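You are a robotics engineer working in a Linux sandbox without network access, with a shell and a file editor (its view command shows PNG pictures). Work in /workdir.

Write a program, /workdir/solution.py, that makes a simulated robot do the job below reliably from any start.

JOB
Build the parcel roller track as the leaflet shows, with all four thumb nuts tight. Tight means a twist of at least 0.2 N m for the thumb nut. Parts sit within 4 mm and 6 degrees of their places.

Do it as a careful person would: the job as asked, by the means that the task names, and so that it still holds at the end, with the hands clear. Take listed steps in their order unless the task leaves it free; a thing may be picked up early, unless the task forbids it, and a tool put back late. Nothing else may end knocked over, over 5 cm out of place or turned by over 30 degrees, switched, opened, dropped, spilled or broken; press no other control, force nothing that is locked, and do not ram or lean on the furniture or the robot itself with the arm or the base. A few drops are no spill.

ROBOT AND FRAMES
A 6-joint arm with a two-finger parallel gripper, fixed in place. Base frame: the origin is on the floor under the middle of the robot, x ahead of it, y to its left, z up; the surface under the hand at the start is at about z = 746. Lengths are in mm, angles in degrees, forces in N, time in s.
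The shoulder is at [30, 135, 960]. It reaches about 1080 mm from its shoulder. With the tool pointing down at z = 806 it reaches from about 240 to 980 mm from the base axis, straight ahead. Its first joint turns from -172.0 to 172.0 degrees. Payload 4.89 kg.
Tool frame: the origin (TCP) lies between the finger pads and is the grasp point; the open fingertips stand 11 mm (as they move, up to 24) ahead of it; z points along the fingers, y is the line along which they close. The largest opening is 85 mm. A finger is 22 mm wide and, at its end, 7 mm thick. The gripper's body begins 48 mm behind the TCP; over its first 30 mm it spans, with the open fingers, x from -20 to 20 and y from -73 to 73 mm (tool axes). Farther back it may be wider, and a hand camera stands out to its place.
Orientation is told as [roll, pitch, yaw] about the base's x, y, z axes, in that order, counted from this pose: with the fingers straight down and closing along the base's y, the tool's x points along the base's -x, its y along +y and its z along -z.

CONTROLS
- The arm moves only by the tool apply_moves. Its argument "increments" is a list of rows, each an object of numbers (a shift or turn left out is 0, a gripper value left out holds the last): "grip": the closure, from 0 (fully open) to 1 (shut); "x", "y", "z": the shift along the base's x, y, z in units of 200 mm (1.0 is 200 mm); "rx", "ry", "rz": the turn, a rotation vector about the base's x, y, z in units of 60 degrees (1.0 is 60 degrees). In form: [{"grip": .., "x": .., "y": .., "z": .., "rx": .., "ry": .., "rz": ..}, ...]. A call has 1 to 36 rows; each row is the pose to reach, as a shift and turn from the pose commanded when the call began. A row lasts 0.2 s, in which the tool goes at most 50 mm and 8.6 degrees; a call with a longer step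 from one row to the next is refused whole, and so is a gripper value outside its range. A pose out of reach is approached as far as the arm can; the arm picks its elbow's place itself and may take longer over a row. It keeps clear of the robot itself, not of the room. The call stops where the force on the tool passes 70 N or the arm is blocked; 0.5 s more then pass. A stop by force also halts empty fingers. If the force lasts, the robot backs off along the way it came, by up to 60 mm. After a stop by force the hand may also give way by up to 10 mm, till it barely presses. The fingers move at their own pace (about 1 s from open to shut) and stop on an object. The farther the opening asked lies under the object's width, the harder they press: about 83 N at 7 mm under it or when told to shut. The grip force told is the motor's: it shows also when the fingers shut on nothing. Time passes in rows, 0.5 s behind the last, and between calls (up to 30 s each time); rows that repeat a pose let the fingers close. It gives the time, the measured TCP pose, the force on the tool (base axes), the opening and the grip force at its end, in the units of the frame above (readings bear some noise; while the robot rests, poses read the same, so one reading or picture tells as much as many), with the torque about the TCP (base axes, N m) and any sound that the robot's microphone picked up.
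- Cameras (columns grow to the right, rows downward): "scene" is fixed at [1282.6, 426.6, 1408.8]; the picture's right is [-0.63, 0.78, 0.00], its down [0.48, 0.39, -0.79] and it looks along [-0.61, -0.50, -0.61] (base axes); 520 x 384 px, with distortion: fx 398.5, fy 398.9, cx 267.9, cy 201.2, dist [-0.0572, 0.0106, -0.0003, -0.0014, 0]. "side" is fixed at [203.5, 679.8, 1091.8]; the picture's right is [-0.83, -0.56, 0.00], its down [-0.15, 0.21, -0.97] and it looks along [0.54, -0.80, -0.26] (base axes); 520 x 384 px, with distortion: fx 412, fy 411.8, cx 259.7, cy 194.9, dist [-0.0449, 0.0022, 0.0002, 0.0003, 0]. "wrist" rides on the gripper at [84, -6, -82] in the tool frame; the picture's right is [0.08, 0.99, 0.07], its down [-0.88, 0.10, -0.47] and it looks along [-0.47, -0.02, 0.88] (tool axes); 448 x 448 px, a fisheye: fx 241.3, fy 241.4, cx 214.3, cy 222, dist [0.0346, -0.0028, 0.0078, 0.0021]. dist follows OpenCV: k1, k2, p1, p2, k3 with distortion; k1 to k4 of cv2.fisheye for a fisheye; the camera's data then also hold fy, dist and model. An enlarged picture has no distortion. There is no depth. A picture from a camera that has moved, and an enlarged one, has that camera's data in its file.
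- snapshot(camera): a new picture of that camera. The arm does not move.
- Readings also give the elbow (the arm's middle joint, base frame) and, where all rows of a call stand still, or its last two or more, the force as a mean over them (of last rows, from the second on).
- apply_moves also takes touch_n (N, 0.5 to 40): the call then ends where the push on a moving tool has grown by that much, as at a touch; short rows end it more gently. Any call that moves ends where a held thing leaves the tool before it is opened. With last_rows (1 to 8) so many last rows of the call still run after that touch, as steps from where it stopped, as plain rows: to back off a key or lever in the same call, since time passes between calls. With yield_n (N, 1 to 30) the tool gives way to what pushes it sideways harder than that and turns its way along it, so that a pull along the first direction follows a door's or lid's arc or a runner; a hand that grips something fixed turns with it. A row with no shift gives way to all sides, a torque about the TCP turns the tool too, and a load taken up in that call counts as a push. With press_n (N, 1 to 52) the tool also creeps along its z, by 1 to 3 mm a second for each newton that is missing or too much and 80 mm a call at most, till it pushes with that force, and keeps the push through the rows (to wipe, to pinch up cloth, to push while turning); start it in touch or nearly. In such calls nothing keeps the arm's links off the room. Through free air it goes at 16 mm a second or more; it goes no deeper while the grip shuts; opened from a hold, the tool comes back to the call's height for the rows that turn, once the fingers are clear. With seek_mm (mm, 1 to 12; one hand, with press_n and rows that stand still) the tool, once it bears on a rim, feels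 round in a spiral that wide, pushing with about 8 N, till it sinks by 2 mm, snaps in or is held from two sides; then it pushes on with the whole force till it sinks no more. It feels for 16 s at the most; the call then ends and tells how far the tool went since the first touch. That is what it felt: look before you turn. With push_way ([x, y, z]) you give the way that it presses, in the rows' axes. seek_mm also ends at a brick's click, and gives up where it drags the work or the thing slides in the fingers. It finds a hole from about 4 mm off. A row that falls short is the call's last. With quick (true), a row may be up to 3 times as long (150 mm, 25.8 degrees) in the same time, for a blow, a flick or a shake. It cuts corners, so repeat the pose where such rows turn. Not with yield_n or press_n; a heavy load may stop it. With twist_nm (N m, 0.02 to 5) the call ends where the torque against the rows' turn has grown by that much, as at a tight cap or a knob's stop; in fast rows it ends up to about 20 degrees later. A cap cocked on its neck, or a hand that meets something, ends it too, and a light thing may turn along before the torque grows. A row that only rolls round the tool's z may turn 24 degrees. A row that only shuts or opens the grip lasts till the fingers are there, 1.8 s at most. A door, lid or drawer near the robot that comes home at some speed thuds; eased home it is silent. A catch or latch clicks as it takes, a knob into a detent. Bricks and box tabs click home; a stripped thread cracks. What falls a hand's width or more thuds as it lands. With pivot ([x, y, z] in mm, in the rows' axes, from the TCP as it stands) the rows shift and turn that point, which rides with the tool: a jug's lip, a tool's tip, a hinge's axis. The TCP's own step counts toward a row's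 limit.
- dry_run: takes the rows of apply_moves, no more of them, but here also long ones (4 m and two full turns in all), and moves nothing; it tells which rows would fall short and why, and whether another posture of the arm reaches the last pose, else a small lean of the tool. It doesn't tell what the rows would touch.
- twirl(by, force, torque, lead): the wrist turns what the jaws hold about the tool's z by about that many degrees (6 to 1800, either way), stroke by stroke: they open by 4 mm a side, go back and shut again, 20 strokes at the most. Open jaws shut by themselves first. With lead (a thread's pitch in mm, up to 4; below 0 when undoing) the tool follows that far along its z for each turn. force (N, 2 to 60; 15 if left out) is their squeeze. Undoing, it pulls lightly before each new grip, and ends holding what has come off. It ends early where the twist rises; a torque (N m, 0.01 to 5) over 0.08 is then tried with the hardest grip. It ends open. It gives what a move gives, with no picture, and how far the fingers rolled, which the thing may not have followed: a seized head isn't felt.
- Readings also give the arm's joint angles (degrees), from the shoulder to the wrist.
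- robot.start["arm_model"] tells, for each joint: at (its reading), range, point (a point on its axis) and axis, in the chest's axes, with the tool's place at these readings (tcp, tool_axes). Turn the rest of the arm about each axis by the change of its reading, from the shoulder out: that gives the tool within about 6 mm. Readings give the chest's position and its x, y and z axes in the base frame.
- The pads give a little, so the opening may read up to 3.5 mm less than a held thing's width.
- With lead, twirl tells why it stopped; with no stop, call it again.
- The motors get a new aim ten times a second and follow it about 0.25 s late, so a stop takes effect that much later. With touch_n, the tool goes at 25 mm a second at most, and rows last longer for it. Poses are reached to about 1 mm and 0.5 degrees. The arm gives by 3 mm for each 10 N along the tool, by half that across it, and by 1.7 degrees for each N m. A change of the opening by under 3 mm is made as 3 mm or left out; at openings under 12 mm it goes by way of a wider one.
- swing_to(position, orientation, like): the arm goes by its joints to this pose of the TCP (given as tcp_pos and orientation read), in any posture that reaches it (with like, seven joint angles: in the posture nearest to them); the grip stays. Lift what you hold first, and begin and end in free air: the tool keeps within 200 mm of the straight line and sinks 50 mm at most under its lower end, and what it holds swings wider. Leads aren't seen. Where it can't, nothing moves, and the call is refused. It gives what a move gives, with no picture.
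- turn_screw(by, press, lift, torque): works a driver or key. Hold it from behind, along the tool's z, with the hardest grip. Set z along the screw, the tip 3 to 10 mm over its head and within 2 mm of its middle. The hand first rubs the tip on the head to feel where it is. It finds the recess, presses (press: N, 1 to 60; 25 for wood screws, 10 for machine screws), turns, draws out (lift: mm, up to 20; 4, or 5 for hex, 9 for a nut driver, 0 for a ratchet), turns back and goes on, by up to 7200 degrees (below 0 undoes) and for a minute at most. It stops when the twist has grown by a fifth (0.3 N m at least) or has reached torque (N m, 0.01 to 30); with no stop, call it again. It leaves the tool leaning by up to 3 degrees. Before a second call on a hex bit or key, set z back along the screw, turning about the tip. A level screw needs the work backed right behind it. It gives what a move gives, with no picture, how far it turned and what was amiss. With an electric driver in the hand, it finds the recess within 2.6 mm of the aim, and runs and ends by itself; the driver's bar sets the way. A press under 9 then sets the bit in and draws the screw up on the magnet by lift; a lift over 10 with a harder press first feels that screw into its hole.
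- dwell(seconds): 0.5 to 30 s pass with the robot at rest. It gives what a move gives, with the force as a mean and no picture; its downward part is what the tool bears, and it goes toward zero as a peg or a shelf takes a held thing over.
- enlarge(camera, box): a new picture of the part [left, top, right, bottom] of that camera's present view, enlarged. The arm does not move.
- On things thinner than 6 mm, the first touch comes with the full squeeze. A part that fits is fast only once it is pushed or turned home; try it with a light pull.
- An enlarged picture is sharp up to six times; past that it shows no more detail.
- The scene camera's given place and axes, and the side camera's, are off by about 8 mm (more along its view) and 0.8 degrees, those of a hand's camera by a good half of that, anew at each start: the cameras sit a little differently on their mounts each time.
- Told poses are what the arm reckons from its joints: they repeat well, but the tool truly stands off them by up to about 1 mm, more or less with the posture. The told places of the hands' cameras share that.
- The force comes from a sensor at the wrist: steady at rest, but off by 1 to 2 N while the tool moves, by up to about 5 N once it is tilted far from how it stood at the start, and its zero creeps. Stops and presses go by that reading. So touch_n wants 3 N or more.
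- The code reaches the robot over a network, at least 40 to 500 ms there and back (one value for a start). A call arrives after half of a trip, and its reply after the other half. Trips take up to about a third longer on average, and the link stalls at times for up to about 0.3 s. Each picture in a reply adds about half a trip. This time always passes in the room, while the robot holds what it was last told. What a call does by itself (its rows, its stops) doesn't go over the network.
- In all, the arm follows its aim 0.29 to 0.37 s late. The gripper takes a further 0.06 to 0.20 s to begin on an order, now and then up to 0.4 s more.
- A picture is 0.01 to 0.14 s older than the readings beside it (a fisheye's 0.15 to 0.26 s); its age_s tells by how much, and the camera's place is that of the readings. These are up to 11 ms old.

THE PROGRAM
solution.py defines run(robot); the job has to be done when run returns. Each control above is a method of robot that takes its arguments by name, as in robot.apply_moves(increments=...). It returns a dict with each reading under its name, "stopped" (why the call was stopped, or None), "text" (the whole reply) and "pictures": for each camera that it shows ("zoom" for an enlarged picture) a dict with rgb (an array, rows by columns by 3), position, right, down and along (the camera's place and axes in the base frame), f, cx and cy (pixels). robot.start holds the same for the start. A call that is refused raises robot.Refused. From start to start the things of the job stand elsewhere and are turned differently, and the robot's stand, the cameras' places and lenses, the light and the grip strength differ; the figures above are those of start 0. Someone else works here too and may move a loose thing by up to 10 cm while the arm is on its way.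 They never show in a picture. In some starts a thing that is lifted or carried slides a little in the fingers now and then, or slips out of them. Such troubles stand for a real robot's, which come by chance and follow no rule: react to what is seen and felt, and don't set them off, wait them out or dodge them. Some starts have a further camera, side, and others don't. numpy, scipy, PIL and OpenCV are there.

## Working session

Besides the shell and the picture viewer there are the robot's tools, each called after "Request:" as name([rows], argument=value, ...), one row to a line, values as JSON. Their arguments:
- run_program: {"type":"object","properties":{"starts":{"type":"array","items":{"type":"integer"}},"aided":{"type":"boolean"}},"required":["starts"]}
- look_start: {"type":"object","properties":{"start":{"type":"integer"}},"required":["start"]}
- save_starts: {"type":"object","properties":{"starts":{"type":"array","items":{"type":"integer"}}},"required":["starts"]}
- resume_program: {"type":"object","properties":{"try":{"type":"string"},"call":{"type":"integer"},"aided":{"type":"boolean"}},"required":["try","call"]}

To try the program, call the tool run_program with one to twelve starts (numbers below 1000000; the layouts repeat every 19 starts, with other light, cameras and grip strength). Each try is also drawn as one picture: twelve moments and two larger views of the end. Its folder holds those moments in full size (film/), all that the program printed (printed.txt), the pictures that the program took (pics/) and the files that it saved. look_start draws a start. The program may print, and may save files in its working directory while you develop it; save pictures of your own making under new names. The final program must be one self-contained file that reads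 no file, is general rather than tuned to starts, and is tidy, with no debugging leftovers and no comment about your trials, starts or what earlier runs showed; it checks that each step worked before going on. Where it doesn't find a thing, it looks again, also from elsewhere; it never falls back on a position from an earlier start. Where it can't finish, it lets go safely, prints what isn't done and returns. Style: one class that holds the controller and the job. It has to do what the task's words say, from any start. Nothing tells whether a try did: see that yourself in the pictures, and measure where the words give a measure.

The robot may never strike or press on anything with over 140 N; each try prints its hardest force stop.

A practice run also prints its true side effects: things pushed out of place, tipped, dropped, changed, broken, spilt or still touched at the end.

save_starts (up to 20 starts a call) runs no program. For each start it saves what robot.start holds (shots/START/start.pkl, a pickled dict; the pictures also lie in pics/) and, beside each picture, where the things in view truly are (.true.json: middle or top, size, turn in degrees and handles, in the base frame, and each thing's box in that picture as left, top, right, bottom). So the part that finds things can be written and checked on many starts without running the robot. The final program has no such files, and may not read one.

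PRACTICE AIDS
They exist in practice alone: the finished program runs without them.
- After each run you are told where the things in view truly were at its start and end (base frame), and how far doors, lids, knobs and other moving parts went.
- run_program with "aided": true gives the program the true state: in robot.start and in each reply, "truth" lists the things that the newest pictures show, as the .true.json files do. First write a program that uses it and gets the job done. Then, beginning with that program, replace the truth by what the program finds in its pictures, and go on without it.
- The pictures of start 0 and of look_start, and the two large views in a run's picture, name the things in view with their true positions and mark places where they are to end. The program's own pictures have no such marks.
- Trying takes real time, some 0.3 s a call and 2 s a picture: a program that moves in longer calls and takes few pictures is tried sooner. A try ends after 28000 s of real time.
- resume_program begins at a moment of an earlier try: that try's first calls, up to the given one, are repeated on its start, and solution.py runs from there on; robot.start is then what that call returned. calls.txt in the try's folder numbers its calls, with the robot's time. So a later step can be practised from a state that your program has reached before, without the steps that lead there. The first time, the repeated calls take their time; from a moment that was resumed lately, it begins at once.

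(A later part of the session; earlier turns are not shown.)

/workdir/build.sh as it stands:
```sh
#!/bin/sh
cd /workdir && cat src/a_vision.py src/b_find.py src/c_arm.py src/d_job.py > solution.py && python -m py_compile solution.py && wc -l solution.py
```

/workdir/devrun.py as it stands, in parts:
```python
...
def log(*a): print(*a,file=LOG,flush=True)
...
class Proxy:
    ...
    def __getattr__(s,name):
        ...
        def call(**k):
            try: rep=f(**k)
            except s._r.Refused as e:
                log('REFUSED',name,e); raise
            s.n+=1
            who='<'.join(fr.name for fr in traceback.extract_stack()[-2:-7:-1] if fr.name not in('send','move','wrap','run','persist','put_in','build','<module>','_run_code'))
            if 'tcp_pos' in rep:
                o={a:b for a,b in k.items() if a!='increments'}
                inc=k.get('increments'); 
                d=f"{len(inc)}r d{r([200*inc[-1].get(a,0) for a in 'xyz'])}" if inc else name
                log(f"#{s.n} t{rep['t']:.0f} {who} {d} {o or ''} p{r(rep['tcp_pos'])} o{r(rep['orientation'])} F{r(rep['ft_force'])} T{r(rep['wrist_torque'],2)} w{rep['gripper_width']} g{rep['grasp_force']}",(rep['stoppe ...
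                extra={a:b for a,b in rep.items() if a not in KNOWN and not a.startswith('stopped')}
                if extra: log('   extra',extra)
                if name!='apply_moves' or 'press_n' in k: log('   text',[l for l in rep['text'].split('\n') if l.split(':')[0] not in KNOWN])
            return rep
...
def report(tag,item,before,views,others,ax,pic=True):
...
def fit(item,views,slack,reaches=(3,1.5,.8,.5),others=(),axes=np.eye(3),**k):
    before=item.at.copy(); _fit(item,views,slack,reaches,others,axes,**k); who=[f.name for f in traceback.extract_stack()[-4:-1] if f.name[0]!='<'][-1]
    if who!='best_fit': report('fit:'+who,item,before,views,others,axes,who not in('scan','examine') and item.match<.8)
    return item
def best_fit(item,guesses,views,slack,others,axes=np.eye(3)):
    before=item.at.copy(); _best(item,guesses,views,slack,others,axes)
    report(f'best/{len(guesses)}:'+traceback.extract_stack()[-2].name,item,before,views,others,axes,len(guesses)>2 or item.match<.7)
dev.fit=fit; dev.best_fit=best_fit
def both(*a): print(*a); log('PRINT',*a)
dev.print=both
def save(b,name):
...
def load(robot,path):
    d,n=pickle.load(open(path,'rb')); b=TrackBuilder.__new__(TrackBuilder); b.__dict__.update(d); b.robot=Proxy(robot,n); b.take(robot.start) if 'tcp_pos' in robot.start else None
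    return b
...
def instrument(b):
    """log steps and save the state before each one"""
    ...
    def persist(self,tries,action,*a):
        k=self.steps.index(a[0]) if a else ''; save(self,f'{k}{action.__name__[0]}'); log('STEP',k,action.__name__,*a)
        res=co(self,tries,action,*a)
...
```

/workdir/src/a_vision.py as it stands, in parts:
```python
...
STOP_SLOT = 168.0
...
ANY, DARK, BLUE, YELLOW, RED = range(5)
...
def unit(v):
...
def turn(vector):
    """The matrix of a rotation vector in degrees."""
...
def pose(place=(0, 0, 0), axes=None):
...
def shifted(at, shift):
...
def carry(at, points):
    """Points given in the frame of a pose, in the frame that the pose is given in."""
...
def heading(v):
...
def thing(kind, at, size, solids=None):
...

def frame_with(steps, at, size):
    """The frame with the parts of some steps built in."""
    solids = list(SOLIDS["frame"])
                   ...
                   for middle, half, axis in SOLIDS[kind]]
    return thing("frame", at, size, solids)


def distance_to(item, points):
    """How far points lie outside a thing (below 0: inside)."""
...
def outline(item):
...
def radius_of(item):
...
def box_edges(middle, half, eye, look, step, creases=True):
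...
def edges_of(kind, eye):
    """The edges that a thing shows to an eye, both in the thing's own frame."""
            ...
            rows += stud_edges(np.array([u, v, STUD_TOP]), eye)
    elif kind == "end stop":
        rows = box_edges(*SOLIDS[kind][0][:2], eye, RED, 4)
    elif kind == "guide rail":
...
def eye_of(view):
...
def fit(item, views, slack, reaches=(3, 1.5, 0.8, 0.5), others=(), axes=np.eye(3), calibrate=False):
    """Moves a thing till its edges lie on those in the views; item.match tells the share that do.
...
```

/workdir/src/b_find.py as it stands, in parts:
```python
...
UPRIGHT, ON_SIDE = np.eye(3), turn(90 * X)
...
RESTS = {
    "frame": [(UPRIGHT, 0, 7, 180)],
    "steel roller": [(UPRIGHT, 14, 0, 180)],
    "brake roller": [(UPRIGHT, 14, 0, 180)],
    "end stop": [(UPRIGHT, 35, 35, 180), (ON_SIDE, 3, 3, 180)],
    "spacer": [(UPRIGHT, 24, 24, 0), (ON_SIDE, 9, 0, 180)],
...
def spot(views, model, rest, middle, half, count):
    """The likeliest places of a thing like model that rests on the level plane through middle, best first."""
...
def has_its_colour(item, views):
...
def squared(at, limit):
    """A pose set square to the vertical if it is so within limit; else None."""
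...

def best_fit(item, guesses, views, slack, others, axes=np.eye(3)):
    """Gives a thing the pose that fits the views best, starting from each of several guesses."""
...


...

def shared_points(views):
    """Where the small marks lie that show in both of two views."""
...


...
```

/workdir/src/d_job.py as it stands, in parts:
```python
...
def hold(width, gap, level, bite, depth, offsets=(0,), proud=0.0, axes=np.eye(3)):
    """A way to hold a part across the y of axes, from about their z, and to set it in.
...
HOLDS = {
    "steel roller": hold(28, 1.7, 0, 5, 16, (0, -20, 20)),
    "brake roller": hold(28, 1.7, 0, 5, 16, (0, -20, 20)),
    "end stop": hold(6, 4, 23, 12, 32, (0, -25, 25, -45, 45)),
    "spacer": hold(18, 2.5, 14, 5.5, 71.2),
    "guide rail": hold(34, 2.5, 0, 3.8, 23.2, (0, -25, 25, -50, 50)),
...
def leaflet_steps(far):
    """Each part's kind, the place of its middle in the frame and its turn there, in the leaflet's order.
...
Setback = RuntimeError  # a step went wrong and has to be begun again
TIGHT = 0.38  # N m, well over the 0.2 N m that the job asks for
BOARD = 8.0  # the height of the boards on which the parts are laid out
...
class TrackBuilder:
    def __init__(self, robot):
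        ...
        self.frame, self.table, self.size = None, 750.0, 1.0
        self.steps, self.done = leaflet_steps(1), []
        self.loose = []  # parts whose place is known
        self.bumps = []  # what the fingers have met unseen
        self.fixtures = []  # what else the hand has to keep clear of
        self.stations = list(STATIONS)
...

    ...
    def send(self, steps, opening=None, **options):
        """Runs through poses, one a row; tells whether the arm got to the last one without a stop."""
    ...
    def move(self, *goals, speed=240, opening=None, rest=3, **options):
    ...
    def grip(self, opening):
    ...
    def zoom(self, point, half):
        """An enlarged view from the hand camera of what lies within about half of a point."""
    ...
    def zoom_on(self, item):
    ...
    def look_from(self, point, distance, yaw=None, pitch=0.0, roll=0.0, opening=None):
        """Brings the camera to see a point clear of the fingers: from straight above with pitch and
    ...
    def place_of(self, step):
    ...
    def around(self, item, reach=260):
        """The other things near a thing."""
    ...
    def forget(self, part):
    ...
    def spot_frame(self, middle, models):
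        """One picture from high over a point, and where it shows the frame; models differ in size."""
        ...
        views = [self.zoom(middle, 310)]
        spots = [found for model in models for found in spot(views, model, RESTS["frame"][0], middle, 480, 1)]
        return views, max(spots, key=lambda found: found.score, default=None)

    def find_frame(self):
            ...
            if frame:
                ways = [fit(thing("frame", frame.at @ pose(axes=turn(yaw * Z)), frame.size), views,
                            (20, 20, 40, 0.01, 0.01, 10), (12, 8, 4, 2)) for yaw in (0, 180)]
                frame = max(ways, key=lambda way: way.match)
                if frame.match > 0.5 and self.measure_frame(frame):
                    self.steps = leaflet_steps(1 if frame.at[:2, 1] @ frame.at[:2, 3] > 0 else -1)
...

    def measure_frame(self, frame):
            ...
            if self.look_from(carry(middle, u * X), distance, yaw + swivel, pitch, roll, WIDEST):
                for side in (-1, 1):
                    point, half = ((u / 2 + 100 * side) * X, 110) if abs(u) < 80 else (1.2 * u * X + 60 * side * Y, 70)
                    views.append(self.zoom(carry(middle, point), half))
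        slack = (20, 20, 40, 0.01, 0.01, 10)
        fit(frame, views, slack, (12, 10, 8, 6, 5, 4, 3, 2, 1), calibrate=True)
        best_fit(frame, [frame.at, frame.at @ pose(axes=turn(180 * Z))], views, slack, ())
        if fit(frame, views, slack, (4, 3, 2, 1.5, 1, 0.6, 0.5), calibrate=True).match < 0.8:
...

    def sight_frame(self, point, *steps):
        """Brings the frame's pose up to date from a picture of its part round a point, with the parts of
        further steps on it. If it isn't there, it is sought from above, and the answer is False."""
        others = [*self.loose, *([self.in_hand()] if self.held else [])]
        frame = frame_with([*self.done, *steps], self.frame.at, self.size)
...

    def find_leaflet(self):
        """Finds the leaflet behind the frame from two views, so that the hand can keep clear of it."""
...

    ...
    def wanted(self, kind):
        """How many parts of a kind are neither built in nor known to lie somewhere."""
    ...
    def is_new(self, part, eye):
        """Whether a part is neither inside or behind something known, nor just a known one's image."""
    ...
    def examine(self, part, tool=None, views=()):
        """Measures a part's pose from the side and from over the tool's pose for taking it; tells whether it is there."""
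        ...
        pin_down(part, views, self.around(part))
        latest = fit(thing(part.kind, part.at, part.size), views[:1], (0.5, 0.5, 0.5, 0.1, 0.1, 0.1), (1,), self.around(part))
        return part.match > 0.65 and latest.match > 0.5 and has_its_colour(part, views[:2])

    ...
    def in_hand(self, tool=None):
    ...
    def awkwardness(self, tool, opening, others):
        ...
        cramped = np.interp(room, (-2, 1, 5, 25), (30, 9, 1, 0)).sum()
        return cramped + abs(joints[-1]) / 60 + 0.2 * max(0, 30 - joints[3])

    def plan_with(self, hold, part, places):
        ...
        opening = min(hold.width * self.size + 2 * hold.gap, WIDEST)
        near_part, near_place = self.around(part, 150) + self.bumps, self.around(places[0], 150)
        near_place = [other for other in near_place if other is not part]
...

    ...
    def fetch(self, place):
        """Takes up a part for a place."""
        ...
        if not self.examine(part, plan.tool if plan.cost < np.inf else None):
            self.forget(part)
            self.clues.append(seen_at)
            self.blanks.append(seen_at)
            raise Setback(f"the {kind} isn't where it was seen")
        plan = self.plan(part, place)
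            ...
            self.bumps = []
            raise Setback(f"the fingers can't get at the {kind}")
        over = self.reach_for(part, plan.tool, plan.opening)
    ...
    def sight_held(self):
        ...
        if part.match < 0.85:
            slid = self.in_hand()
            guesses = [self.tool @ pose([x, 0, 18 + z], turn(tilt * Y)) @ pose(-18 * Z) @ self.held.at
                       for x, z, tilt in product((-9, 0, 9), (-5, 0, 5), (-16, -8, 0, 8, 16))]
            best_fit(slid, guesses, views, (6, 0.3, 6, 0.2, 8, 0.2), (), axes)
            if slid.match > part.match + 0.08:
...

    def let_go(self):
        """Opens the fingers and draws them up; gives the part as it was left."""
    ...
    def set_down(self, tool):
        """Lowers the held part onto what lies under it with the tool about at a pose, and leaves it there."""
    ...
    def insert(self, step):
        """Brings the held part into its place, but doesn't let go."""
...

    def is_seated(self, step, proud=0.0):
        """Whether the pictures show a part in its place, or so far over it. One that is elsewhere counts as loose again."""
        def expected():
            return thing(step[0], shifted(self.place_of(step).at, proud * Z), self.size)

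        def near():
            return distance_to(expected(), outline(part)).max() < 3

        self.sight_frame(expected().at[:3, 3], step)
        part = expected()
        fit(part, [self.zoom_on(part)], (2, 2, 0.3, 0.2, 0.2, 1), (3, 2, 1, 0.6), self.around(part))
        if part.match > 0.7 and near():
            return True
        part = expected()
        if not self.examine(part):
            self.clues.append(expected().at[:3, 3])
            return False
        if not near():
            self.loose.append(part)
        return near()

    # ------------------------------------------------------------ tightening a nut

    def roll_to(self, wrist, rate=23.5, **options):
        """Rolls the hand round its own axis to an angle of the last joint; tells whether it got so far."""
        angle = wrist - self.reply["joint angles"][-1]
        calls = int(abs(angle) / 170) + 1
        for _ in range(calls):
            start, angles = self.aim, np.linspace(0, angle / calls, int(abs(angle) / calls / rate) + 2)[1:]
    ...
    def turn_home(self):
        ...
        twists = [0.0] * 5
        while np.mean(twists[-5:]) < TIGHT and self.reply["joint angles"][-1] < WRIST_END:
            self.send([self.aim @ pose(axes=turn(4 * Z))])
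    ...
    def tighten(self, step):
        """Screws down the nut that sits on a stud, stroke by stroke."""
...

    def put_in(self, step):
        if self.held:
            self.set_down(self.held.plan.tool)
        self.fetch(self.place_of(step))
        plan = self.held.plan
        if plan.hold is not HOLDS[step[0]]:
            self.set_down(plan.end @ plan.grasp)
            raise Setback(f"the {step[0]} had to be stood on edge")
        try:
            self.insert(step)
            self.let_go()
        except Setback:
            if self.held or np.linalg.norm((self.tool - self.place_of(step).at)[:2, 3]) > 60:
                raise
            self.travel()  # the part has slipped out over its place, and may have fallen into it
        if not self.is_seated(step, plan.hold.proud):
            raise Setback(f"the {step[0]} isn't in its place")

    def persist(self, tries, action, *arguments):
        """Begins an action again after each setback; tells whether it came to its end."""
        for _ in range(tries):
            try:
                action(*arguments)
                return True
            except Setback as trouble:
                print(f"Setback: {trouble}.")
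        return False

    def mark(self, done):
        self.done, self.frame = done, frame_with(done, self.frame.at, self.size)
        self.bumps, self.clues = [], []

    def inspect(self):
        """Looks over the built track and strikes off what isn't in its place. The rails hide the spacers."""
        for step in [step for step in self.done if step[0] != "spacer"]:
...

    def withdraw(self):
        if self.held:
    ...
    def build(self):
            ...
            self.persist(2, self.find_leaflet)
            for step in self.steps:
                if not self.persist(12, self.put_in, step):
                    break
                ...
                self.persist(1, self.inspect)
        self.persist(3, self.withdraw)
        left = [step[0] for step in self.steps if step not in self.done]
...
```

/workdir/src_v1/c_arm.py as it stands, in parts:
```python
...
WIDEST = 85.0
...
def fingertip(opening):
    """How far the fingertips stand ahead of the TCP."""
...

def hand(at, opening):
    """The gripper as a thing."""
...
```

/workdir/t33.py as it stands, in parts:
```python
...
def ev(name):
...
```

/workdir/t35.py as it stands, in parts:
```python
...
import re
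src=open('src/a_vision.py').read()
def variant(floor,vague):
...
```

```bash
cd /workdir; cp -r src src_v2
python - <<'E'
import re
def sub(f,a,b,n=1):
    s=open(f).read(); assert s.count(a)>=1,(f,a); assert n!=1 or s.count(a)==1,(f,a,s.count(a)); open(f,'w').write(s.replace(a,b))
A,B,D='src/a_vision.py','src/b_find.py','src/d_job.py'
sub(A,'''def frame_with(steps, at, size):
    """The frame with the parts of some steps built in."""''','''def frame_solids(steps):
    """The solids of the frame with the parts of some steps built in."""''')
sub(A,'''    return thing("frame", at, size, solids)
''','''    return solids
''')
sub(A,'''    elif kind == "end stop":
        rows = box_edges(''','''    elif kind == "railed frame":
        rows = [edges_of("frame", eye), *box_edges((STOP_SLOT, 0, 49), (3, 69, 35), eye, RED, 5)]
        for v in (-80, 80):
            rows += box_edges((0, v, 61), (150, 17, 5), eye, YELLOW, 4)
    elif kind == "end stop":
        rows = box_edges(''')
sub(B,'''    "frame": [(UPRIGHT, 0, 7, 180)],
''','''    "frame": [(UPRIGHT, 0, 7, 180)],
    "railed frame": [(UPRIGHT, 0, 66, 180)],
''')
s=open(B).read(); i=s.index('def best_fit'); j=s.index('def shared_points')
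s=s[:i]+'''def moved(item, at):
    return thing(item.kind, at, item.size, item.solids)


def best_of(tries):
    return max(tries, key=lambda each: each.match)


def best_fit(item, guesses, views, slack, others, axes=np.eye(3)):
    """A thing in the pose that fits the views best, starting from each of several guesses."""
    tries = [fit(moved(item, at), views, slack, (6, 4, 2.5, 1.5), others, axes) for at in guesses]
    tries = sorted(tries, key=lambda each: -each.match)[:3]
    return best_of(fit(each, views, slack, (2, 1, 0.6, 0.4), others, axes) for each in tries)


def pin_down(part, views, others):
    """Gives a part its exact pose from close views from several sides, however it lies."""
    guesses = [part.at]
    if part.kind == "thumb nut":
        guesses.append(part.at @ pose(5 * Z, turn(180 * X)))
    best = best_fit(part, guesses, views, (5, 5, 5, 2, 2, 5), others)
    # Edges that lie close together can be taken for one another, which a small jolt puts right.
    for k, jolt in enumerate(np.random.default_rng(0).normal(0, 2.5, (24, 2, 3))):
        if k == 8 and best.match < 0.7:
            sight = unit(eye_of(views[-1])[:3, 3] - part.at[:3, 3])
            length = part.at[:3, np.argmax(part.solids[0][1])]
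            across = unit(np.cross(Z, length)) if abs(length[2]) < 0.9 else part.at[:3, 2]
            askew = [pose(at[:3, 3] + nearer * sight, turn(tilt * across) @ at[:3, :3]) for at, nearer, tilt
                     in product(guesses, (-12, 0, 12, 24), (-24, -16, -8, 0, 8, 16, 24))]
            best = best_of([best, best_fit(part, askew, views, (8, 8, 8, 10, 10, 10), others)])
        if best.match < 0.85:
            at, tilt = (part.at, 0.05) if k < 8 else (best.at, 4)
            at = at @ pose(jolt[0], turn(jolt[1] * tilt / 4 * min(1, 50 / radius_of(part))))
            best = best_of([best, fit(moved(part, at), views, (5, 5, 5, tilt, tilt, 4), (3, 2, 1.5, 1, 0.6, 0.4), others)])
    square = squared(best.at, 1 if part.kind == "guide rail" else 3)
    if square is not None:
        best = fit(moved(part, square), views, (5, 5, 5, 0.01, 0.01, 5), (1, 0.6, 0.4), others)
    part.at, part.match = best.at, best.match


'''+s[j:]
open(B,'w').write(s)

sub(D,'''spot(views, model, RESTS["frame"][0], middle, 480, 1)''','''spot(views, model, RESTS[model.kind][0], middle, 480, 1)''')
sub(D,'''                ways = [fit(thing("frame", frame.at @ pose(axes=turn(yaw * Z)), frame.size), views,
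                            (20, 20, 40, 0.01, 0.01, 10), (12, 8, 4, 2)) for yaw in (0, 180)]
                frame = max(ways, key=lambda way: way.match)
''','''                frame = best_of(fit(moved(frame, frame.at @ pose(axes=turn(yaw * Z))), views,
                                    (20, 20, 40, 0.01, 0.01, 10), (12, 8, 4, 2)) for yaw in (0, 180))
''')
sub(D,'''        best_fit(frame, [frame.at, frame.at @''','''        frame = best_fit(frame, [frame.at, frame.at @''')
s=open(D).read(); i=s.index('        others = [*self.loose, *([self.in_hand()]'); j=s.index('    def find_leaflet')
s=s[:i]+'''        others, views = [*self.loose, *([self.in_hand()] if self.held else [])], [self.zoom(point, 130)]
        model = thing(self.frame.kind, self.frame.at, self.size, frame_solids([*self.done, *steps]))
        slack = (3, 3, 0.05, 0.01, 0.01, 1)
        rough = [fit(moved(model, model.at), views, slack, reaches, others) for reaches in ((4, 3), (12, 8, 6, 4, 3))]
        # The rails have some play on the studs, so the last word is with the frame's own edges.
        frame = best_of(fit(thing("frame", each.at, self.size, model.solids), views, slack, (2, 1, 0.6, 0.4), others)
                        for each in rough)
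        in_place = frame.match > 0.6
        if not in_place:
            views, found = self.spot_frame(model.at[:3, 3], [model])
            at = (found or model).at
            at = at @ pose(axes=turn((0 if at[:3, 0] @ model.at[:3, 0] > 0 else 180) * Z))
            guesses = [model.at] + [at @ pose(42 * k * self.size * X) for k in (-1, 0, 1)]
            frame = best_fit(model, guesses, views, (20, 20, 0.05, 0.01, 0.01, 10), self.loose)
            if frame.match < 0.5:
                raise Setback("the track frame isn't seen")
        self.frame.at = frame.at
        return in_place

'''+s[j:]
open(D,'w').write(s)
sub(D,'''        latest = fit(thing(part.kind, part.at, part.size), views[:1]''','''        latest = fit(moved(part, part.at), views[:1]''')
sub(D,"part.match > 0.65 and latest.match > 0.5 and","part.match > 0.56 and latest.match > 0.48 and")
sub(D,'''            slid = self.in_hand()
''','')
sub(D,'''            best_fit(slid, guesses,''','''            slid = best_fit(part, guesses,''')
# bumps
sub(D,"        self.bumps = []  # what the fingers have met unseen","        self.bumps = []  # where something unseen may stand in the fingers' way")
sub(D,'''        return cramped + abs(joints[-1])''','''        for tip, bump in product(fingertips(tool, opening), self.bumps):
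            cramped += 40 * np.exp(-np.linalg.norm((tip - bump)[:2]) / 7)
        return cramped + abs(joints[-1])''')
sub(D,"self.around(part, 150) + self.bumps, self","self.around(part, 150), self")
sub(D,'''            for side in (-1, 1):
                fingertip_at = self.tool @ pose([0, side * (opening / 2 + 3.5), fingertip(opening)])
                self.bumps.append(thing("bump", fingertip_at, 1.0, [((0, 0, 0), (8, 0.1, 3), None)]))
''','''            self.bumps += list(fingertips(self.tool, opening))
''')
sub(D,'''            self.bumps = []
            raise Setback(f"the fingers can't''','''            raise Setback(f"the fingers can't''')
sub(D,'''        self.forget(part)
        self.held = Record(''','''        self.forget(part)
        if kind == "spacer" and abs(part.at[2, 2]) > 0.9:
            self.bumps.append(part.at[:3, 3])  # the peg on which it stood
        self.held = Record(''')
sub('src/c_arm.py','''def hand(at, opening):''','''def fingertips(tool, opening):
    return carry(tool, [[0, side * (opening / 2 + 3.5), fingertip(opening)] for side in (-1, 1)])


def hand(at, opening):''')
sub(D,"np.mean(twists[-5:])","np.median(twists[-5:])",2)
sub(D,"TIGHT = 0.38","TIGHT = 0.36")
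s=open(D).read(); i=s.index('    def is_seated'); j=s.index('    # ------------------------------------------------------------ tightening')
s=s[:i]+'''    def is_seated(self, step, proud=0.0):
        """Whether the pictures show a part in its place, or up to proud over it. One that is elsewhere counts as loose again."""
        self.sight_frame(self.place_of(step).at[:3, 3], step)
        place = self.place_of(step)

        def is_near(part):
            rise = min(part.at[2, 3] - place.at[2, 3], proud)
            return distance_to(place, outline(part) - rise * Z).max() < 3.3 and rise > -7

        views = [self.zoom_on(place)]
        part = best_of(fit(moved(place, place.at @ pose([play, 0, rise])), views, (2, 2, 0.3, 0.2, 0.2, 1), (2, 1.5, 1, 0.6),
                           self.around(place)) for play, rise in product((-2, 0, 2), {0, proud / 2, proud}))
        match = part.match if is_near(part) and has_its_colour(part, views) else 0
        if match > 0.6:
            return True
        part = moved(place, shifted(place.at, proud * Z))
        if not self.examine(part):
            return match > 0.48
        if not is_near(part) and self.wanted(part.kind) > 0 and self.is_new(part, (self.tool @ self.mount)[:3, 3]):
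            self.loose.append(part)
        return is_near(part)

    def look_over(self, step, proud=0.0):
        """Goes to see whether a part is in its place."""
        self.look_from(self.place_of(step).at[:3, 3], 240, heading(self.frame.at[:3, 3]), -15, opening=WIDEST)
        return self.is_seated(step, proud)

'''+s[j:]
i=s.index('    def put_in'); j=s.index('    def persist')
s=s[:i]+'''    def put_in(self, step):
        self.fetch(self.place_of(step))
        plan = self.held.plan
        if plan.hold is not HOLDS[step[0]]:
            self.set_down(plan.end @ plan.grasp)
            raise Setback(f"the {step[0]} had to be stood on edge")
        self.begun.add(step)
        self.insert(step)
        self.let_go()
        if not self.is_seated(step, plan.hold.proud):
            self.clues.append(self.place_of(step).at[:3, 3])
            raise Setback(f"the {step[0]} isn't in its place")

    def carry_out(self, step):
        """One try at a step of the leaflet. An earlier one may have left the part in its place."""
        if self.held:
            self.set_down(self.held.plan.tool)
        if step not in self.begun or not self.look_over(step, HOLDS[step[0]].proud):
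            self.begun.discard(step)
            self.put_in(step)
        if step[0] == "thumb nut":
            self.tighten(step)
            if not self.is_seated(step):
                raise Setback("the thumb nut isn't down on the rail")
        self.mark([*self.done, step])

'''+s[j:]
i=s.index('    def mark'); j=s.index('    def withdraw')
s=s[:i]+'''    def mark(self, done):
        self.done, self.clues = done, []
        kind = "railed frame" if sum(step[0] == "guide rail" for step in done) == 2 else "frame"
        self.frame = thing(kind, self.frame.at, self.size, frame_solids(done))

'''+s[j:]
i=s.index('            for step in self.steps:\n                if not self.persist(12'); j=s.index('        self.persist(3, self.withdraw)')
s=s[:i]+'''            # What the rails will shut in is gone over a second time before they are put on.
            rails = [step[0] for step in self.steps].index("guide rail")
            for step in self.steps[:rails] + self.steps:
                self.mark([other for other in self.done if other != step])
                if not self.persist(15, self.carry_out, step):
                    break
'''+s[j:]
open(D,'w').write(s)
sub(D,'''        self.steps, self.done = leaflet_steps(1), []
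''','''        self.steps, self.done = leaflet_steps(1), []
        self.begun = set()  # the steps whose part has been carried to its place
''')
E
sed -n '/def build/,$p' src/d_job.py
```

```text
    def build(self):
        if self.persist(2, self.find_frame):
            self.persist(2, self.find_leaflet)
            # What the rails will shut in is gone over a second time before they are put on.
            rails = [step[0] for step in self.steps].index("guide rail")
            for step in self.steps[:rails] + self.steps:
                self.mark([other for other in self.done if other != step])
                if not self.persist(15, self.carry_out, step):
                    break
        self.persist(3, self.withdraw)
        left = [step[0] for step in self.steps if step not in self.done]
        print("Not done: " + ", ".join(f"{left.count(kind)} x {kind}" for kind in dict.fromkeys(left)) + "." if left
              else "The roller track is built, with all four thumb nuts tight.")


def run(robot):
    TrackBuilder(robot).build()
```

```bash
cd /workdir; cat > ed.py <<'E'
A,B,C,D='/workdir/src/a_vision.py','/workdir/src/b_find.py','/workdir/src/c_arm.py','/workdir/src/d_job.py'
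def sub(f,a,b,n=1):
    s=open(f).read(); assert s.count(a)>=1,(f,a); assert n!=1 or s.count(a)==1,(f,a,s.count(a)); open(f,'w').write(s.replace(a,b))
def between(f,a,b,new):
    s=open(f).read(); i=s.index(a); j=s.index(b,i); open(f,'w').write(s[:i]+new+s[j:])
E
python - <<'E'
from ed import *
sub(D,"            self.begun.discard(step)\n","")
sub(D,'''        if not is_near(part) and self.wanted(part.kind) > 0 and self.is_new(part, (self.tool @ self.mount)[:3, 3]):''','''        if not is_near(part) and self.wanted(part.kind) > 0:''')
sub(D,'''        return part.match > 0.56 and latest.match > 0.48 and has_its_colour(part, views[:2])''','''        return (part.match > 0.56 and latest.match > 0.48 and has_its_colour(part, views[:2])
                and self.is_new(part, eye_of(views[0])[:3, 3]))''')
sub(D,'''frame_solids(done))
''','''frame_solids(done))
        self.loose = [part for part in self.loose if distance_to(self.frame, part.at[:3, 3]) > 0]
''')
sub('devrun.py',"before=item.at.copy(); _best(item,guesses,views,slack,others,axes)","before=item.at.copy(); item=_best(item,guesses,views,slack,others,axes)")
sub('devrun.py',"len(guesses)>2 or item.match<.7)\n","len(guesses)>2 or item.match<.7)\n    return item\n")
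sub('devrun.py',"'put_in','build'","'put_in','carry_out','build'")
sub('devrun.py',"    if who!='best_fit': report(","    item.dbg=(before,views,others,axes)\n    if who not in('best_fit','best_of','sight_frame'): item.__dict__.pop('dbg'); report(")
sub('devrun.py',"dev.fit=fit;","""_of=dev.best_of
def best_of(tries):
    tries=list(tries); item=_of(tries); d=item.__dict__.pop('dbg',None); who=traceback.extract_stack()[-2].name
    if d and who!='best_fit': report('of:'+who,item,*d,item.match<.7)
    return item
dev.best_of=best_of
dev.fit=fit;""")
sub('devrun.py',"save(self,f'{k}{action.__name__[0]}')","save(self,f'{k}{action.__name__[0]}'+('2' if a and a[0] in self.begun else ''))")
sub('devrun.py',"b.__dict__.update(d);","b.begun=set(); b.__dict__.update(d);")
E
cat > t36.py <<'E'
from t33 import *
ev('new')
E
python t36.py
cat > solution.py <<'E'
import sys; sys.path.insert(0,'/workdir')
from devrun import *
def run(robot):
    b=load(robot,'/workdir/runs/019_start10/state_16p.pkl'); instrument(b); b.mark(b.done)
    try:
        for step in b.steps[16:]: b.persist(6,b.carry_out,step)
        b.withdraw()
    except Exception as e:
        log(traceback.format_exc()); print('ended:',repr(e))
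E
```

```text
new 130s
  board  match [0.65 0.73 0.75 0.79 0.93] dz [-2.24 -0.84  0.13  0.49 11.43] tilted 1
  seated match [0.61 0.66 0.68 0.7  0.79] dz [-4.47 -0.35  0.21  0.49  0.87] tilted 0
  false [0.45 0.48 0.51 0.51 0.55 0.58]
```

Request:
resume_program(try="019_start10", call=552)

```text
start 10: the program ran to its end; ended at 1612 s after 342 calls; force stops 0; side effects: none; picture: runs/020_start10/film.png
truly, at the start (base frame, mm): track frame middle [671.0, 32.0, 797.0], turned -88.0 degrees; steel roller middle [558.0, 398.0, 780.0], turned -14.0 degrees; steel roller middle [596.0, 388.0, 780.0], turned -14.0 degrees; steel roller middle [674.0, 369.0, 780.0], turned 166.0 degrees; steel roller middle [712.0, 359.0, 780.0], turned -14.0 degrees; steel roller middle [751.0, 349.0, 780.0], turned -14.0 degrees; steel roller middle [635.0, 379.0, 780.0], turned -14.0 degrees; brake roller middle [790.0, 339.0, 780.0], turned -14.0 degrees; steel roller middle [828.0, 329.0, 780.0], turned -14.0 degrees; spacer middle [501.0, -376.0, 790.0], turned -165.0 degrees; spacer middle [487.0, -412.0, 790.0], turned 60.0 degrees; spacer middle [544.0, -342.0, 790.0], turned 73.0 degrees; spacer middle [583.0, -397.0, 790.0], turned 150.0 degrees; guide rail middle [626.0, -219.0, 776.0], turned -170.0 degrees; guide rail middle [595.0, -299.0, 781.0], turned 176.0 degrees; end stop middle [691.0, -428.0, 800.0], turned 84.0 degrees
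truly, at the end (base frame, mm): track frame middle [681.0, 18.0, 797.0], turned -110.0 degrees; steel roller middle [721.0, 129.0, 792.0], turned -110.0 degrees; steel roller middle [708.0, 91.0, 792.0], turned -110.0 degrees; steel roller middle [682.0, 15.0, 792.0], turned 70.0 degrees; steel roller middle [642.0, -97.0, 792.0], turned -110.0 degrees; steel roller middle [669.0, -22.0, 792.0], turned -110.0 degrees; steel roller middle [694.0, 53.0, 792.0], turned -109.0 degrees; brake roller middle [655.0, -60.0, 792.0], turned -109.0 degrees; steel roller middle [734.0, 167.0, 792.0], turned -110.0 degrees; spacer middle [646.0, 147.0, 790.0], turned -129.0 degrees; spacer middle [716.0, -110.0, 790.0], turned 95.0 degrees; spacer middle [573.0, -59.0, 790.0], turned 95.0 degrees; spacer middle [790.0, 96.0, 790.0], turned -171.0 degrees; guide rail middle [609.0, 44.0, 817.0], turned 70.0 degrees; guide rail middle [753.0, -8.0, 817.0], turned 70.0 degrees; end stop middle [632.0, -134.0, 806.0], turned 71.0 degrees
```

```bash
cd /workdir; grep "turn_home\|STEP\|PRINT\|sight_frame\|is_seated\|twist_nm.*stopped" runs/020_start10/log.txt | sed -e 's/ d\[0.0, 0.0, 0.0\]//' -e 's/, /,/g' | cut -c1-135 | head -130
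```

```text
STEP 16 carry_out ('thumb nut',(115,80,74),0)
   of:sight_frame4 frame m0.81 sc0.00 at[667.2,35.5,758.9] d[-0.01,0.14,-0.01] a[0.0,0.0,-0.0]
   of:sight_frame5 frame m0.77 sc0.00 at[666.8,35.6,758.9] d[-0.02,0.08,0.0] a[-0.0,-0.0,-0.0]
   of:is_seated6 thumb nut m0.98 sc0.00 at[744.6,-72.7,834.6] d[0.66,-1.86,0.04] a[0.0,-0.0,-0.0]
   of:sight_frame7 frame m0.81 sc0.00 at[666.8,35.7,758.9] d[-0.05,0.13,0.0] a[-0.0,-0.0,-0.0]
#645 t1192 roll_to<tighten 9r {'twist_nm': 0.12} p[744.0,-73.1,848.1] o[-0.2,0.1,-96.6] F[-2.9,-0.4,7.1] T[-0.03,0.8,-0.16] w26.5 g87.1
#646 t1193 turn_home<tighten 1r  p[743.5,-73.1,848.2] o[-0.2,0.1,-99.4] F[-3.4,-1.1,1.1] T[0.26,-1.57,0.12] w26.5 g86.7 
#647 t1194 turn_home<tighten 1r  p[744.1,-72.8,848.0] o[0.0,0.1,-103.3] F[1.4,-2.1,4.1] T[0.32,1.33,0.02] w26.5 g86.6 
#648 t1195 turn_home<tighten 1r  p[743.6,-73.0,847.9] o[0.1,0.1,-107.5] F[-3.9,1.4,5.3] T[0.21,0.82,0.26] w26.5 g86.6 
#649 t1196 turn_home<tighten 1r  p[743.7,-73.3,847.9] o[0.2,0.1,-111.3] F[3.8,-3.4,0.6] T[0.56,0.86,0.06] w26.5 g86.9 
#650 t1197 turn_home<tighten 1r  p[743.9,-73.6,847.8] o[0.0,0.2,-115.3] F[1.0,-2.4,4.0] T[0.5,1.3,0.21] w26.5 g86.4 
#651 t1198 turn_home<tighten 1r  p[743.7,-73.6,847.6] o[0.0,0.2,-119.2] F[-0.5,-1.3,2.8] T[0.54,0.88,0.24] w26.5 g86.2 
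#652 t1199 turn_home<tighten 1r  p[744.1,-73.1,847.5] o[-0.1,0.2,-123.0] F[-4.4,-0.9,1.2] T[-0.5,-0.9,0.39] w26.5 g86.7 
#653 t1201 turn_home<tighten 1r  p[743.7,-73.1,847.4] o[0.0,0.2,-127.0] F[-0.6,-1.5,2.3] T[0.43,1.24,0.36] w26.5 g86.5 
#654 t1202 turn_home<tighten 1r  p[743.8,-72.7,847.6] o[-0.1,0.2,-130.9] F[-3.9,-0.4,5.0] T[0.23,1.09,0.37] w26.5 g86.1 
   of:sight_frame8 frame m0.80 sc0.00 at[676.2,42.3,758.9] d[0.05,-0.04,0.0] a[0.0,-0.0,0.2]
   of:is_seated9 thumb nut m0.93 sc0.00 at[744.1,-72.2,829.1] d[0.2,-1.88,-0.01] a[0.0,0.0,0.0]
STEP 17 carry_out ('thumb nut',(-115,-80,74),0)
   of:sight_frame13 frame m0.84 sc0.00 at[675.5,42.8,759.0] d[0.06,0.19,0.01] a[-0.0,-0.0,0.1]
   of:sight_frame14 frame m0.92 sc0.00 at[675.1,42.2,759.0] d[0.19,0.08,0.01] a[0.0,-0.0,0.1]
   of:is_seated15 thumb nut m0.98 sc0.00 at[608.4,156.5,834.9] d[0.99,-2.03,0.01] a[-0.0,0.0,0.0]
   of:sight_frame16 frame m0.92 sc0.00 at[675.2,42.2,759.0] d[0.2,0.1,0.01] a[0.0,-0.0,0.1]
#759 t1392 roll_to<tighten 9r {'twist_nm': 0.12} p[606.9,156.1,848.8] o[0.3,0.0,98.9] F[-6.1,-0.8,7.9] T[0.63,-0.04,-0.11] w24.6 g86.7 
#760 t1393 turn_home<tighten 1r  p[606.7,156.2,848.8] o[0.3,0.1,95.8] F[-1.5,2.6,1.3] T[-0.45,-0.57,0.17] w24.6 g86.6 
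#761 t1394 turn_home<tighten 1r  p[607.1,156.5,848.8] o[0.3,0.3,91.8] F[-3.9,0.6,1.1] T[0.07,-1.04,0.15] w24.6 g86.6 
#762 t1395 turn_home<tighten 1r  p[607.0,156.3,848.8] o[0.3,0.3,88.3] F[0.2,-0.8,0.6] T[-0.2,-0.34,0.02] w24.6 g85.9 
#763 t1396 turn_home<tighten 1r  p[607.2,156.5,848.8] o[0.3,0.2,84.4] F[-0.5,0.1,0.6] T[-0.49,-0.84,0.29] w24.6 g87.0 
#764 t1397 turn_home<tighten 1r  p[607.2,156.7,848.8] o[0.3,0.2,80.3] F[-1.0,2.6,1.9] T[-0.23,0.39,0.38] w24.6 g86.8 
#765 t1398 turn_home<tighten 1r  p[607.6,156.9,849.1] o[0.3,-0.1,76.1] F[-2.1,0.7,6.3] T[-0.4,0.93,0.04] w24.6 g86.8 
#766 t1399 turn_home<tighten 1r  p[607.7,156.5,849.1] o[0.2,-0.3,72.6] F[-0.2,0.5,1.3] T[0.16,-1.34,0.18] w24.6 g87.0 
#767 t1400 turn_home<tighten 1r  p[608.0,156.6,849.1] o[0.1,-0.3,68.4] F[-1.1,0.7,0.7] T[0.29,-1.07,0.19] w24.6 g86.4 
#768 t1401 turn_home<tighten 1r  p[607.9,156.6,849.1] o[0.1,-0.3,64.6] F[-2.2,3.1,5.2] T[-0.82,0.05,0.35] w24.6 g86.6 
#769 t1402 turn_home<tighten 1r  p[608.0,156.4,849.1] o[0.1,-0.2,60.7] F[-1.5,2.8,2.6] T[-0.35,-0.1,0.47] w24.6 g86.7 
#770 t1403 turn_home<tighten 1r  p[607.9,155.8,849.0] o[-0.1,-0.3,56.6] F[-2.4,2.1,9.3] T[0.06,0.71,0.5] w24.6 g86.6 
#771 t1404 turn_home<tighten 1r  p[607.5,155.6,848.9] o[0.0,-0.2,52.8] F[-0.6,2.0,0.7] T[-1.0,-1.3,0.65] w24.6 g86.9 
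   of:sight_frame17 frame m0.82 sc0.00 at[665.9,36.5,759.1] d[0.16,0.14,0.0] a[0.0,-0.0,0.1]
   of:is_seated18 thumb nut m0.93 sc0.00 at[607.0,155.4,829.4] d[0.72,-1.77,-0.05] a[0.0,0.0,0.0]
STEP 18 carry_out ('thumb nut',(115,-80,74),0)
   of:sight_frame22 frame m0.87 sc0.00 at[665.6,36.1,759.1] d[0.17,-0.09,-0.0] a[-0.0,0.0,0.0]
   of:sight_frame23 frame m0.89 sc0.00 at[665.4,36.0,759.1] d[0.24,0.01,0.0] a[-0.0,0.0,0.0]
   of:is_seated24 thumb nut m1.00 sc0.00 at[575.4,-61.2,834.7] d[0.72,-2.07,-0.04] a[-0.0,0.0,0.0]
   of:sight_frame25 frame m0.89 sc0.00 at[665.4,35.9,759.1] d[0.22,-0.01,-0.0] a[-0.0,0.0,0.0]
#871 t1583 roll_to<tighten 9r {'twist_nm': 0.12} p[574.4,-61.3,848.7] o[-0.3,-0.1,-102.8] F[-3.3,0.1,0.6] T[-0.13,-1.33,-0.16] w24.6 g8
#872 t1584 turn_home<tighten 1r  p[574.0,-61.1,848.7] o[-0.2,-0.2,-105.9] F[-2.1,-1.8,1.6] T[0.76,-0.03,0.2] w24.6 g87.0 
#873 t1585 turn_home<tighten 1r  p[574.0,-60.6,848.6] o[-0.2,-0.3,-109.8] F[-2.8,-1.7,1.5] T[0.18,-0.66,0.27] w24.6 g86.5 
#874 t1586 turn_home<tighten 1r  p[574.5,-61.1,848.5] o[0.0,-0.3,-113.8] F[-7.3,1.9,17.7] T[0.71,1.13,0.14] w24.6 g86.6 
#875 t1587 turn_home<tighten 1r  p[574.0,-61.0,848.5] o[0.0,-0.2,-117.4] F[-4.2,1.9,0.3] T[-0.95,-1.28,0.22] w24.6 g86.6 
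#876 t1588 turn_home<tighten 1r  p[574.3,-61.4,848.5] o[0.0,-0.1,-121.6] F[1.4,-0.8,1.4] T[-0.15,0.31,-0.11] w24.6 g86.9 
#877 t1589 turn_home<tighten 1r  p[574.2,-61.5,848.5] o[0.1,-0.2,-125.5] F[-2.9,-0.3,5.8] T[1.03,0.84,0.19] w24.6 g86.7 
#878 t1590 turn_home<tighten 1r  p[574.7,-61.0,848.4] o[0.0,-0.2,-129.4] F[-4.4,-0.6,8.2] T[1.06,0.33,0.38] w24.6 g86.5 
#879 t1591 turn_home<tighten 1r  p[574.3,-60.9,848.4] o[0.0,-0.3,-133.3] F[0.4,0.6,1.2] T[-0.88,0.04,0.08] w24.6 g87.0 
#880 t1592 turn_home<tighten 1r  p[573.9,-60.6,848.1] o[0.0,-0.4,-137.1] F[-0.3,1.9,0.3] T[-1.35,-0.62,0.29] w24.6 g86.7 
#881 t1593 turn_home<tighten 1r  p[573.6,-60.7,848.1] o[0.0,-0.2,-140.9] F[1.2,1.7,0.3] T[-1.31,0.01,0.06] w25.0 g87.1 
#882 t1594 turn_home<tighten 1r  p[574.7,-60.7,848.0] o[-0.1,-0.4,-145.1] F[-3.3,-0.8,0.7] T[1.3,-0.1,0.71] w25.0 g86.7 
#883 t1596 turn_home<tighten 1r  p[574.4,-60.4,847.9] o[0.0,-0.3,-149.1] F[-0.8,-1.1,1.5] T[0.83,-0.45,0.27] w25.0 g86.7 
#884 t1596 turn_home<tighten 1r  p[574.2,-60.5,847.9] o[0.0,-0.3,-153.0] F[1.0,-1.1,1.1] T[0.03,0.21,-0.13] w25.0 g86.4 
#885 t1598 turn_home<tighten 1r  p[574.3,-60.9,847.8] o[0.0,-0.2,-157.0] F[-8.5,2.6,10.4] T[0.83,-0.4,0.82] w25.0 g86.5 
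#886 t1598 turn_home<tighten 1r  p[574.2,-60.8,847.7] o[0.0,-0.1,-161.4] F[-1.5,1.5,0.6] T[-1.28,-0.93,0.5] w25.0 g86.8 
   of:sight_frame26 frame m0.27 sc0.00 at[666.9,37.4,759.1] d[0.91,0.08,0.0] a[-0.0,-0.0,0.1]
   best/4:sight_frame27 railed frame m0.83 sc0.00 at[680.6,18.3,759.1] d[15.27,-17.6,0.01] a[-0.0,0.0,-11.4]
   of:is_seated28 thumb nut m0.98 sc0.00 at[573.2,-58.9,829.4] d[0.28,-2.03,-0.01] a[0.0,-0.0,0.0]
```

```bash
cd /workdir; for r in 0 9; do grep "turn_home\|twist_nm.*stopped" runs/019_start$r/log.txt | sed -e 's/.* o\[[^,]*,[^,]*, //' -e 's/\] F.* T/ /' -e 's/, /,/g' | cut -c1-42 | awk '{printf "%s %s | ", $1,$2; g=$4} END{print g}' | fold -w 200; done
cat > solution.py <<'E'
import sys; sys.path.insert(0,'/workdir')
from devrun import *
def run(robot):
    b=load(robot,'/workdir/runs/019_start10/state_15t.pkl'); b.mark(b.done); b.aim=b.tool
    step=b.steps[15]; y0=heading(b.frame.at[:3,0])
    b.grip(22.8)
    b.move(shifted(b.aim,-1.5*Z),rest=0)
    b.roll_to(WRIST_END-45,16,twist_nm=0.12)
    print(b.reply['orientation'][2],b.reply['wrist_torque'],b.reply['grasp_force'])
    for k in range(9):
        b.send([b.aim@pose(axes=turn(4*Z))]); print(b.reply['orientation'][2],b.reply['wrist_torque'],b.reply['ft_force'],b.opening,b.reply['grasp_force'])
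    b.grip(31); b.go(shifted(b.aim,60*Z)); b.roll_to(0); b.sight_frame(b.place_of(step).at[:3,3],step); print('frame turned',heading(b.frame.at[:3,0])-y0)
E
```

```text
42.7 [0.48,0.01,-0.12] | 39.8 [0.71,0.45,0.11] | 36.0 [-0.87,-0.33,0.28] | 32.2 [0.42,0.22,0.31] | 28.2 [-0.33,0.18,0.28] | 24.4 [0.75,0.25,0.28] | 20.5 [0.16,0.35,0.41] | 16.7 [0.69,0.37,0.45] | 12.8
 [0.02,0.16,0.69] | 58.9 [0.37,0.25,-0.18] | 56.3 [-0.77,-0.36,0.26] | 52.5 [0.85,0.65,0.33] | 48.5 [0.15,0.15,0.28] | 44.7 [0.47,0.35,0.25] | 40.6 [-1.04,-0.3,0.5] | 36.5 [0.57,0.29,0.32] | 33.0 [0.0
5,0.26,0.45] | 29.2 [0.86,0.27,0.51] | 40.1 [0.53,0.2,-0.03] | 36.6 [0.64,0.35,0.12] | 32.8 [0.23,-0.07,0.06] | 28.7 [-0.74,0.01,0.23] | 24.7 [0.02,-0.08,0.17] | 21.0 [-1.09,-0.23,0.33] | 17.2 [1.04,0
.31,0.32] | 13.3 [-0.73,0.22,0.52] | 9.3 [-0.73,0.17,0.59] | 62.8 [0.26,0.24,-0.1] | 59.4 [-0.36,-0.57,0.07] | 55.5 [0.39,0.27,0.18] | 51.4 [0.13,0.09,0.24] | 47.6 [-0.25,-0.15,0.31] | 43.8 [0.4,0.61,
0.37] | 39.8 [-0.43,-0.35,0.44] | 36.1 [-0.62,-0.45,0.36] | 32.1 [0.28,0.51,0.53] | g82.5
120.7 [0.23,0.02,-0.1] | 117.7 [-0.12,0.41,0.16] | 113.9 [-0.01,-0.13,0.27] | 109.9 [0.0,0.87,0.27] | 106.0 [-0.12,-1.16,0.34] | 102.1 [-0.07,-1.14,0.34] | 98.1 [-0.01,1.08,0.49] | 94.3 [-0.2,-0.87,0.
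57] | 106.1 [-0.07,-0.29,-0.08] | 102.9 [-0.19,-1.06,0.18] | 99.2 [-0.01,0.55,0.23] | 95.0 [-0.2,-1.16,0.29] | 91.2 [-0.01,1.33,0.26] | 87.4 [-0.13,-0.38,0.46] | 83.2 [-0.06,-0.39,0.33] | 79.7 [0.24,0
.96,0.46] | 75.4 [-0.46,-0.86,0.43] | 112.1 [0.19,0.09,-0.13] | 109.6 [-0.3,-0.25,0.16] | 105.5 [-0.01,1.0,0.26] | 101.5 [-0.3,0.81,0.27] | 97.6 [-0.22,-0.76,0.37] | 93.8 [-0.21,-0.67,0.44] | 90.0 [-0
.16,0.17,0.54] | 86.1 [0.43,1.1,0.57] | 94.1 [-0.22,0.78,-0.09] | 91.0 [-0.37,0.41,0.16] | 87.0 [-0.12,0.86,0.11] | 83.2 [-0.17,-0.84,0.29] | 79.3 [0.11,0.63,0.32] | 75.4 [0.39,0.94,0.41] | 71.6 [0.29
,-0.34,0.46] | 67.7 [0.53,1.04,0.45] | g94.3
```

Request:
resume_program(try="019_start10", call=536)

```text
start 10: the program ran to its end; ended at 1023 s after 17 calls; force stops 0; side effects: none; picture: runs/021_start10/film.png
truly, at the start (base frame, mm): track frame middle [671.0, 32.0, 797.0], turned -88.0 degrees; steel roller middle [558.0, 398.0, 780.0], turned -14.0 degrees; steel roller middle [596.0, 388.0, 780.0], turned -14.0 degrees; steel roller middle [674.0, 369.0, 780.0], turned 166.0 degrees; steel roller middle [712.0, 359.0, 780.0], turned -14.0 degrees; steel roller middle [751.0, 349.0, 780.0], turned -14.0 degrees; steel roller middle [635.0, 379.0, 780.0], turned -14.0 degrees; brake roller middle [790.0, 339.0, 780.0], turned -14.0 degrees; steel roller middle [828.0, 329.0, 780.0], turned -14.0 degrees; spacer middle [501.0, -376.0, 790.0], turned -165.0 degrees; spacer middle [487.0, -412.0, 790.0], turned 60.0 degrees; spacer middle [544.0, -342.0, 790.0], turned 73.0 degrees; spacer middle [583.0, -397.0, 790.0], turned 150.0 degrees; guide rail middle [626.0, -219.0, 776.0], turned -170.0 degrees; guide rail middle [595.0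, -299.0, 781.0], turned 176.0 degrees; end stop middle [691.0, -428.0, 800.0], turned 84.0 degrees
truly, at the end (base frame, mm): track frame middle [670.0, 34.0, 797.0], turned -88.0 degrees; steel roller middle [666.0, 151.0, 792.0], turned -88.0 degrees; steel roller middle [668.0, 111.0, 792.0], turned -88.0 degrees; steel roller middle [671.0, 31.0, 792.0], turned 92.0 degrees; steel roller middle [675.0, -89.0, 792.0], turned -88.0 degrees; steel roller middle [672.0, -9.0, 792.0], turned -88.0 degrees; steel roller middle [669.0, 71.0, 792.0], turned -88.0 degrees; brake roller middle [673.0, -49.0, 792.0], turned -88.0 degrees; steel roller middle [665.0, 191.0, 792.0], turned -88.0 degrees; spacer middle [590.0, 140.0, 790.0], turned -107.0 degrees; spacer middle [750.0, -73.0, 790.0], turned 117.0 degrees; spacer middle [598.0, -78.0, 790.0], turned 117.0 degrees; spacer middle [742.0, 146.0, 790.0], turned -149.0 degrees; guide rail middle [595.0, 31.0, 817.0], turned 93.0 degrees; guide rail middle [746.0, 36.0, 817.0], turned 92.0 degrees; end stop middle [676.0, -126.0, 806.0], turned 93.0 degrees
-81.3 [0.03, -0.22, -0.18] 21.4
-84.0 [0.02, -0.48, 0.25] [-2.6, -0.2, 1.5] 26.5 22.0
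-87.7 [-0.02, -0.45, 0.24] [-3.0, -0.1, 1.4] 26.5 21.5
-91.8 [0.04, -0.31, 0.33] [-2.7, -0.5, 2.0] 26.5 21.8
-95.6 [-0.06, 0.0, 0.37] [-0.9, 0.4, 1.2] 26.5 21.6
-99.6 [0.0, -0.18, 0.46] [-2.0, -0.2, 2.1] 26.5 21.5
-103.6 [0.02, 0.04, 0.43] [-0.2, 0.4, 0.7] 26.5 22.4
-107.6 [-0.11, -0.24, 0.4] [-0.6, 0.4, 0.5] 26.5 22.0
-111.6 [-0.07, -0.21, 0.35] [-1.6, 0.4, 1.3] 26.5 21.8
-115.5 [-0.08, -0.11, 0.33] [-0.9, 0.0, 0.8] 26.5 19.9
frame turned -0.007572119262775345
```

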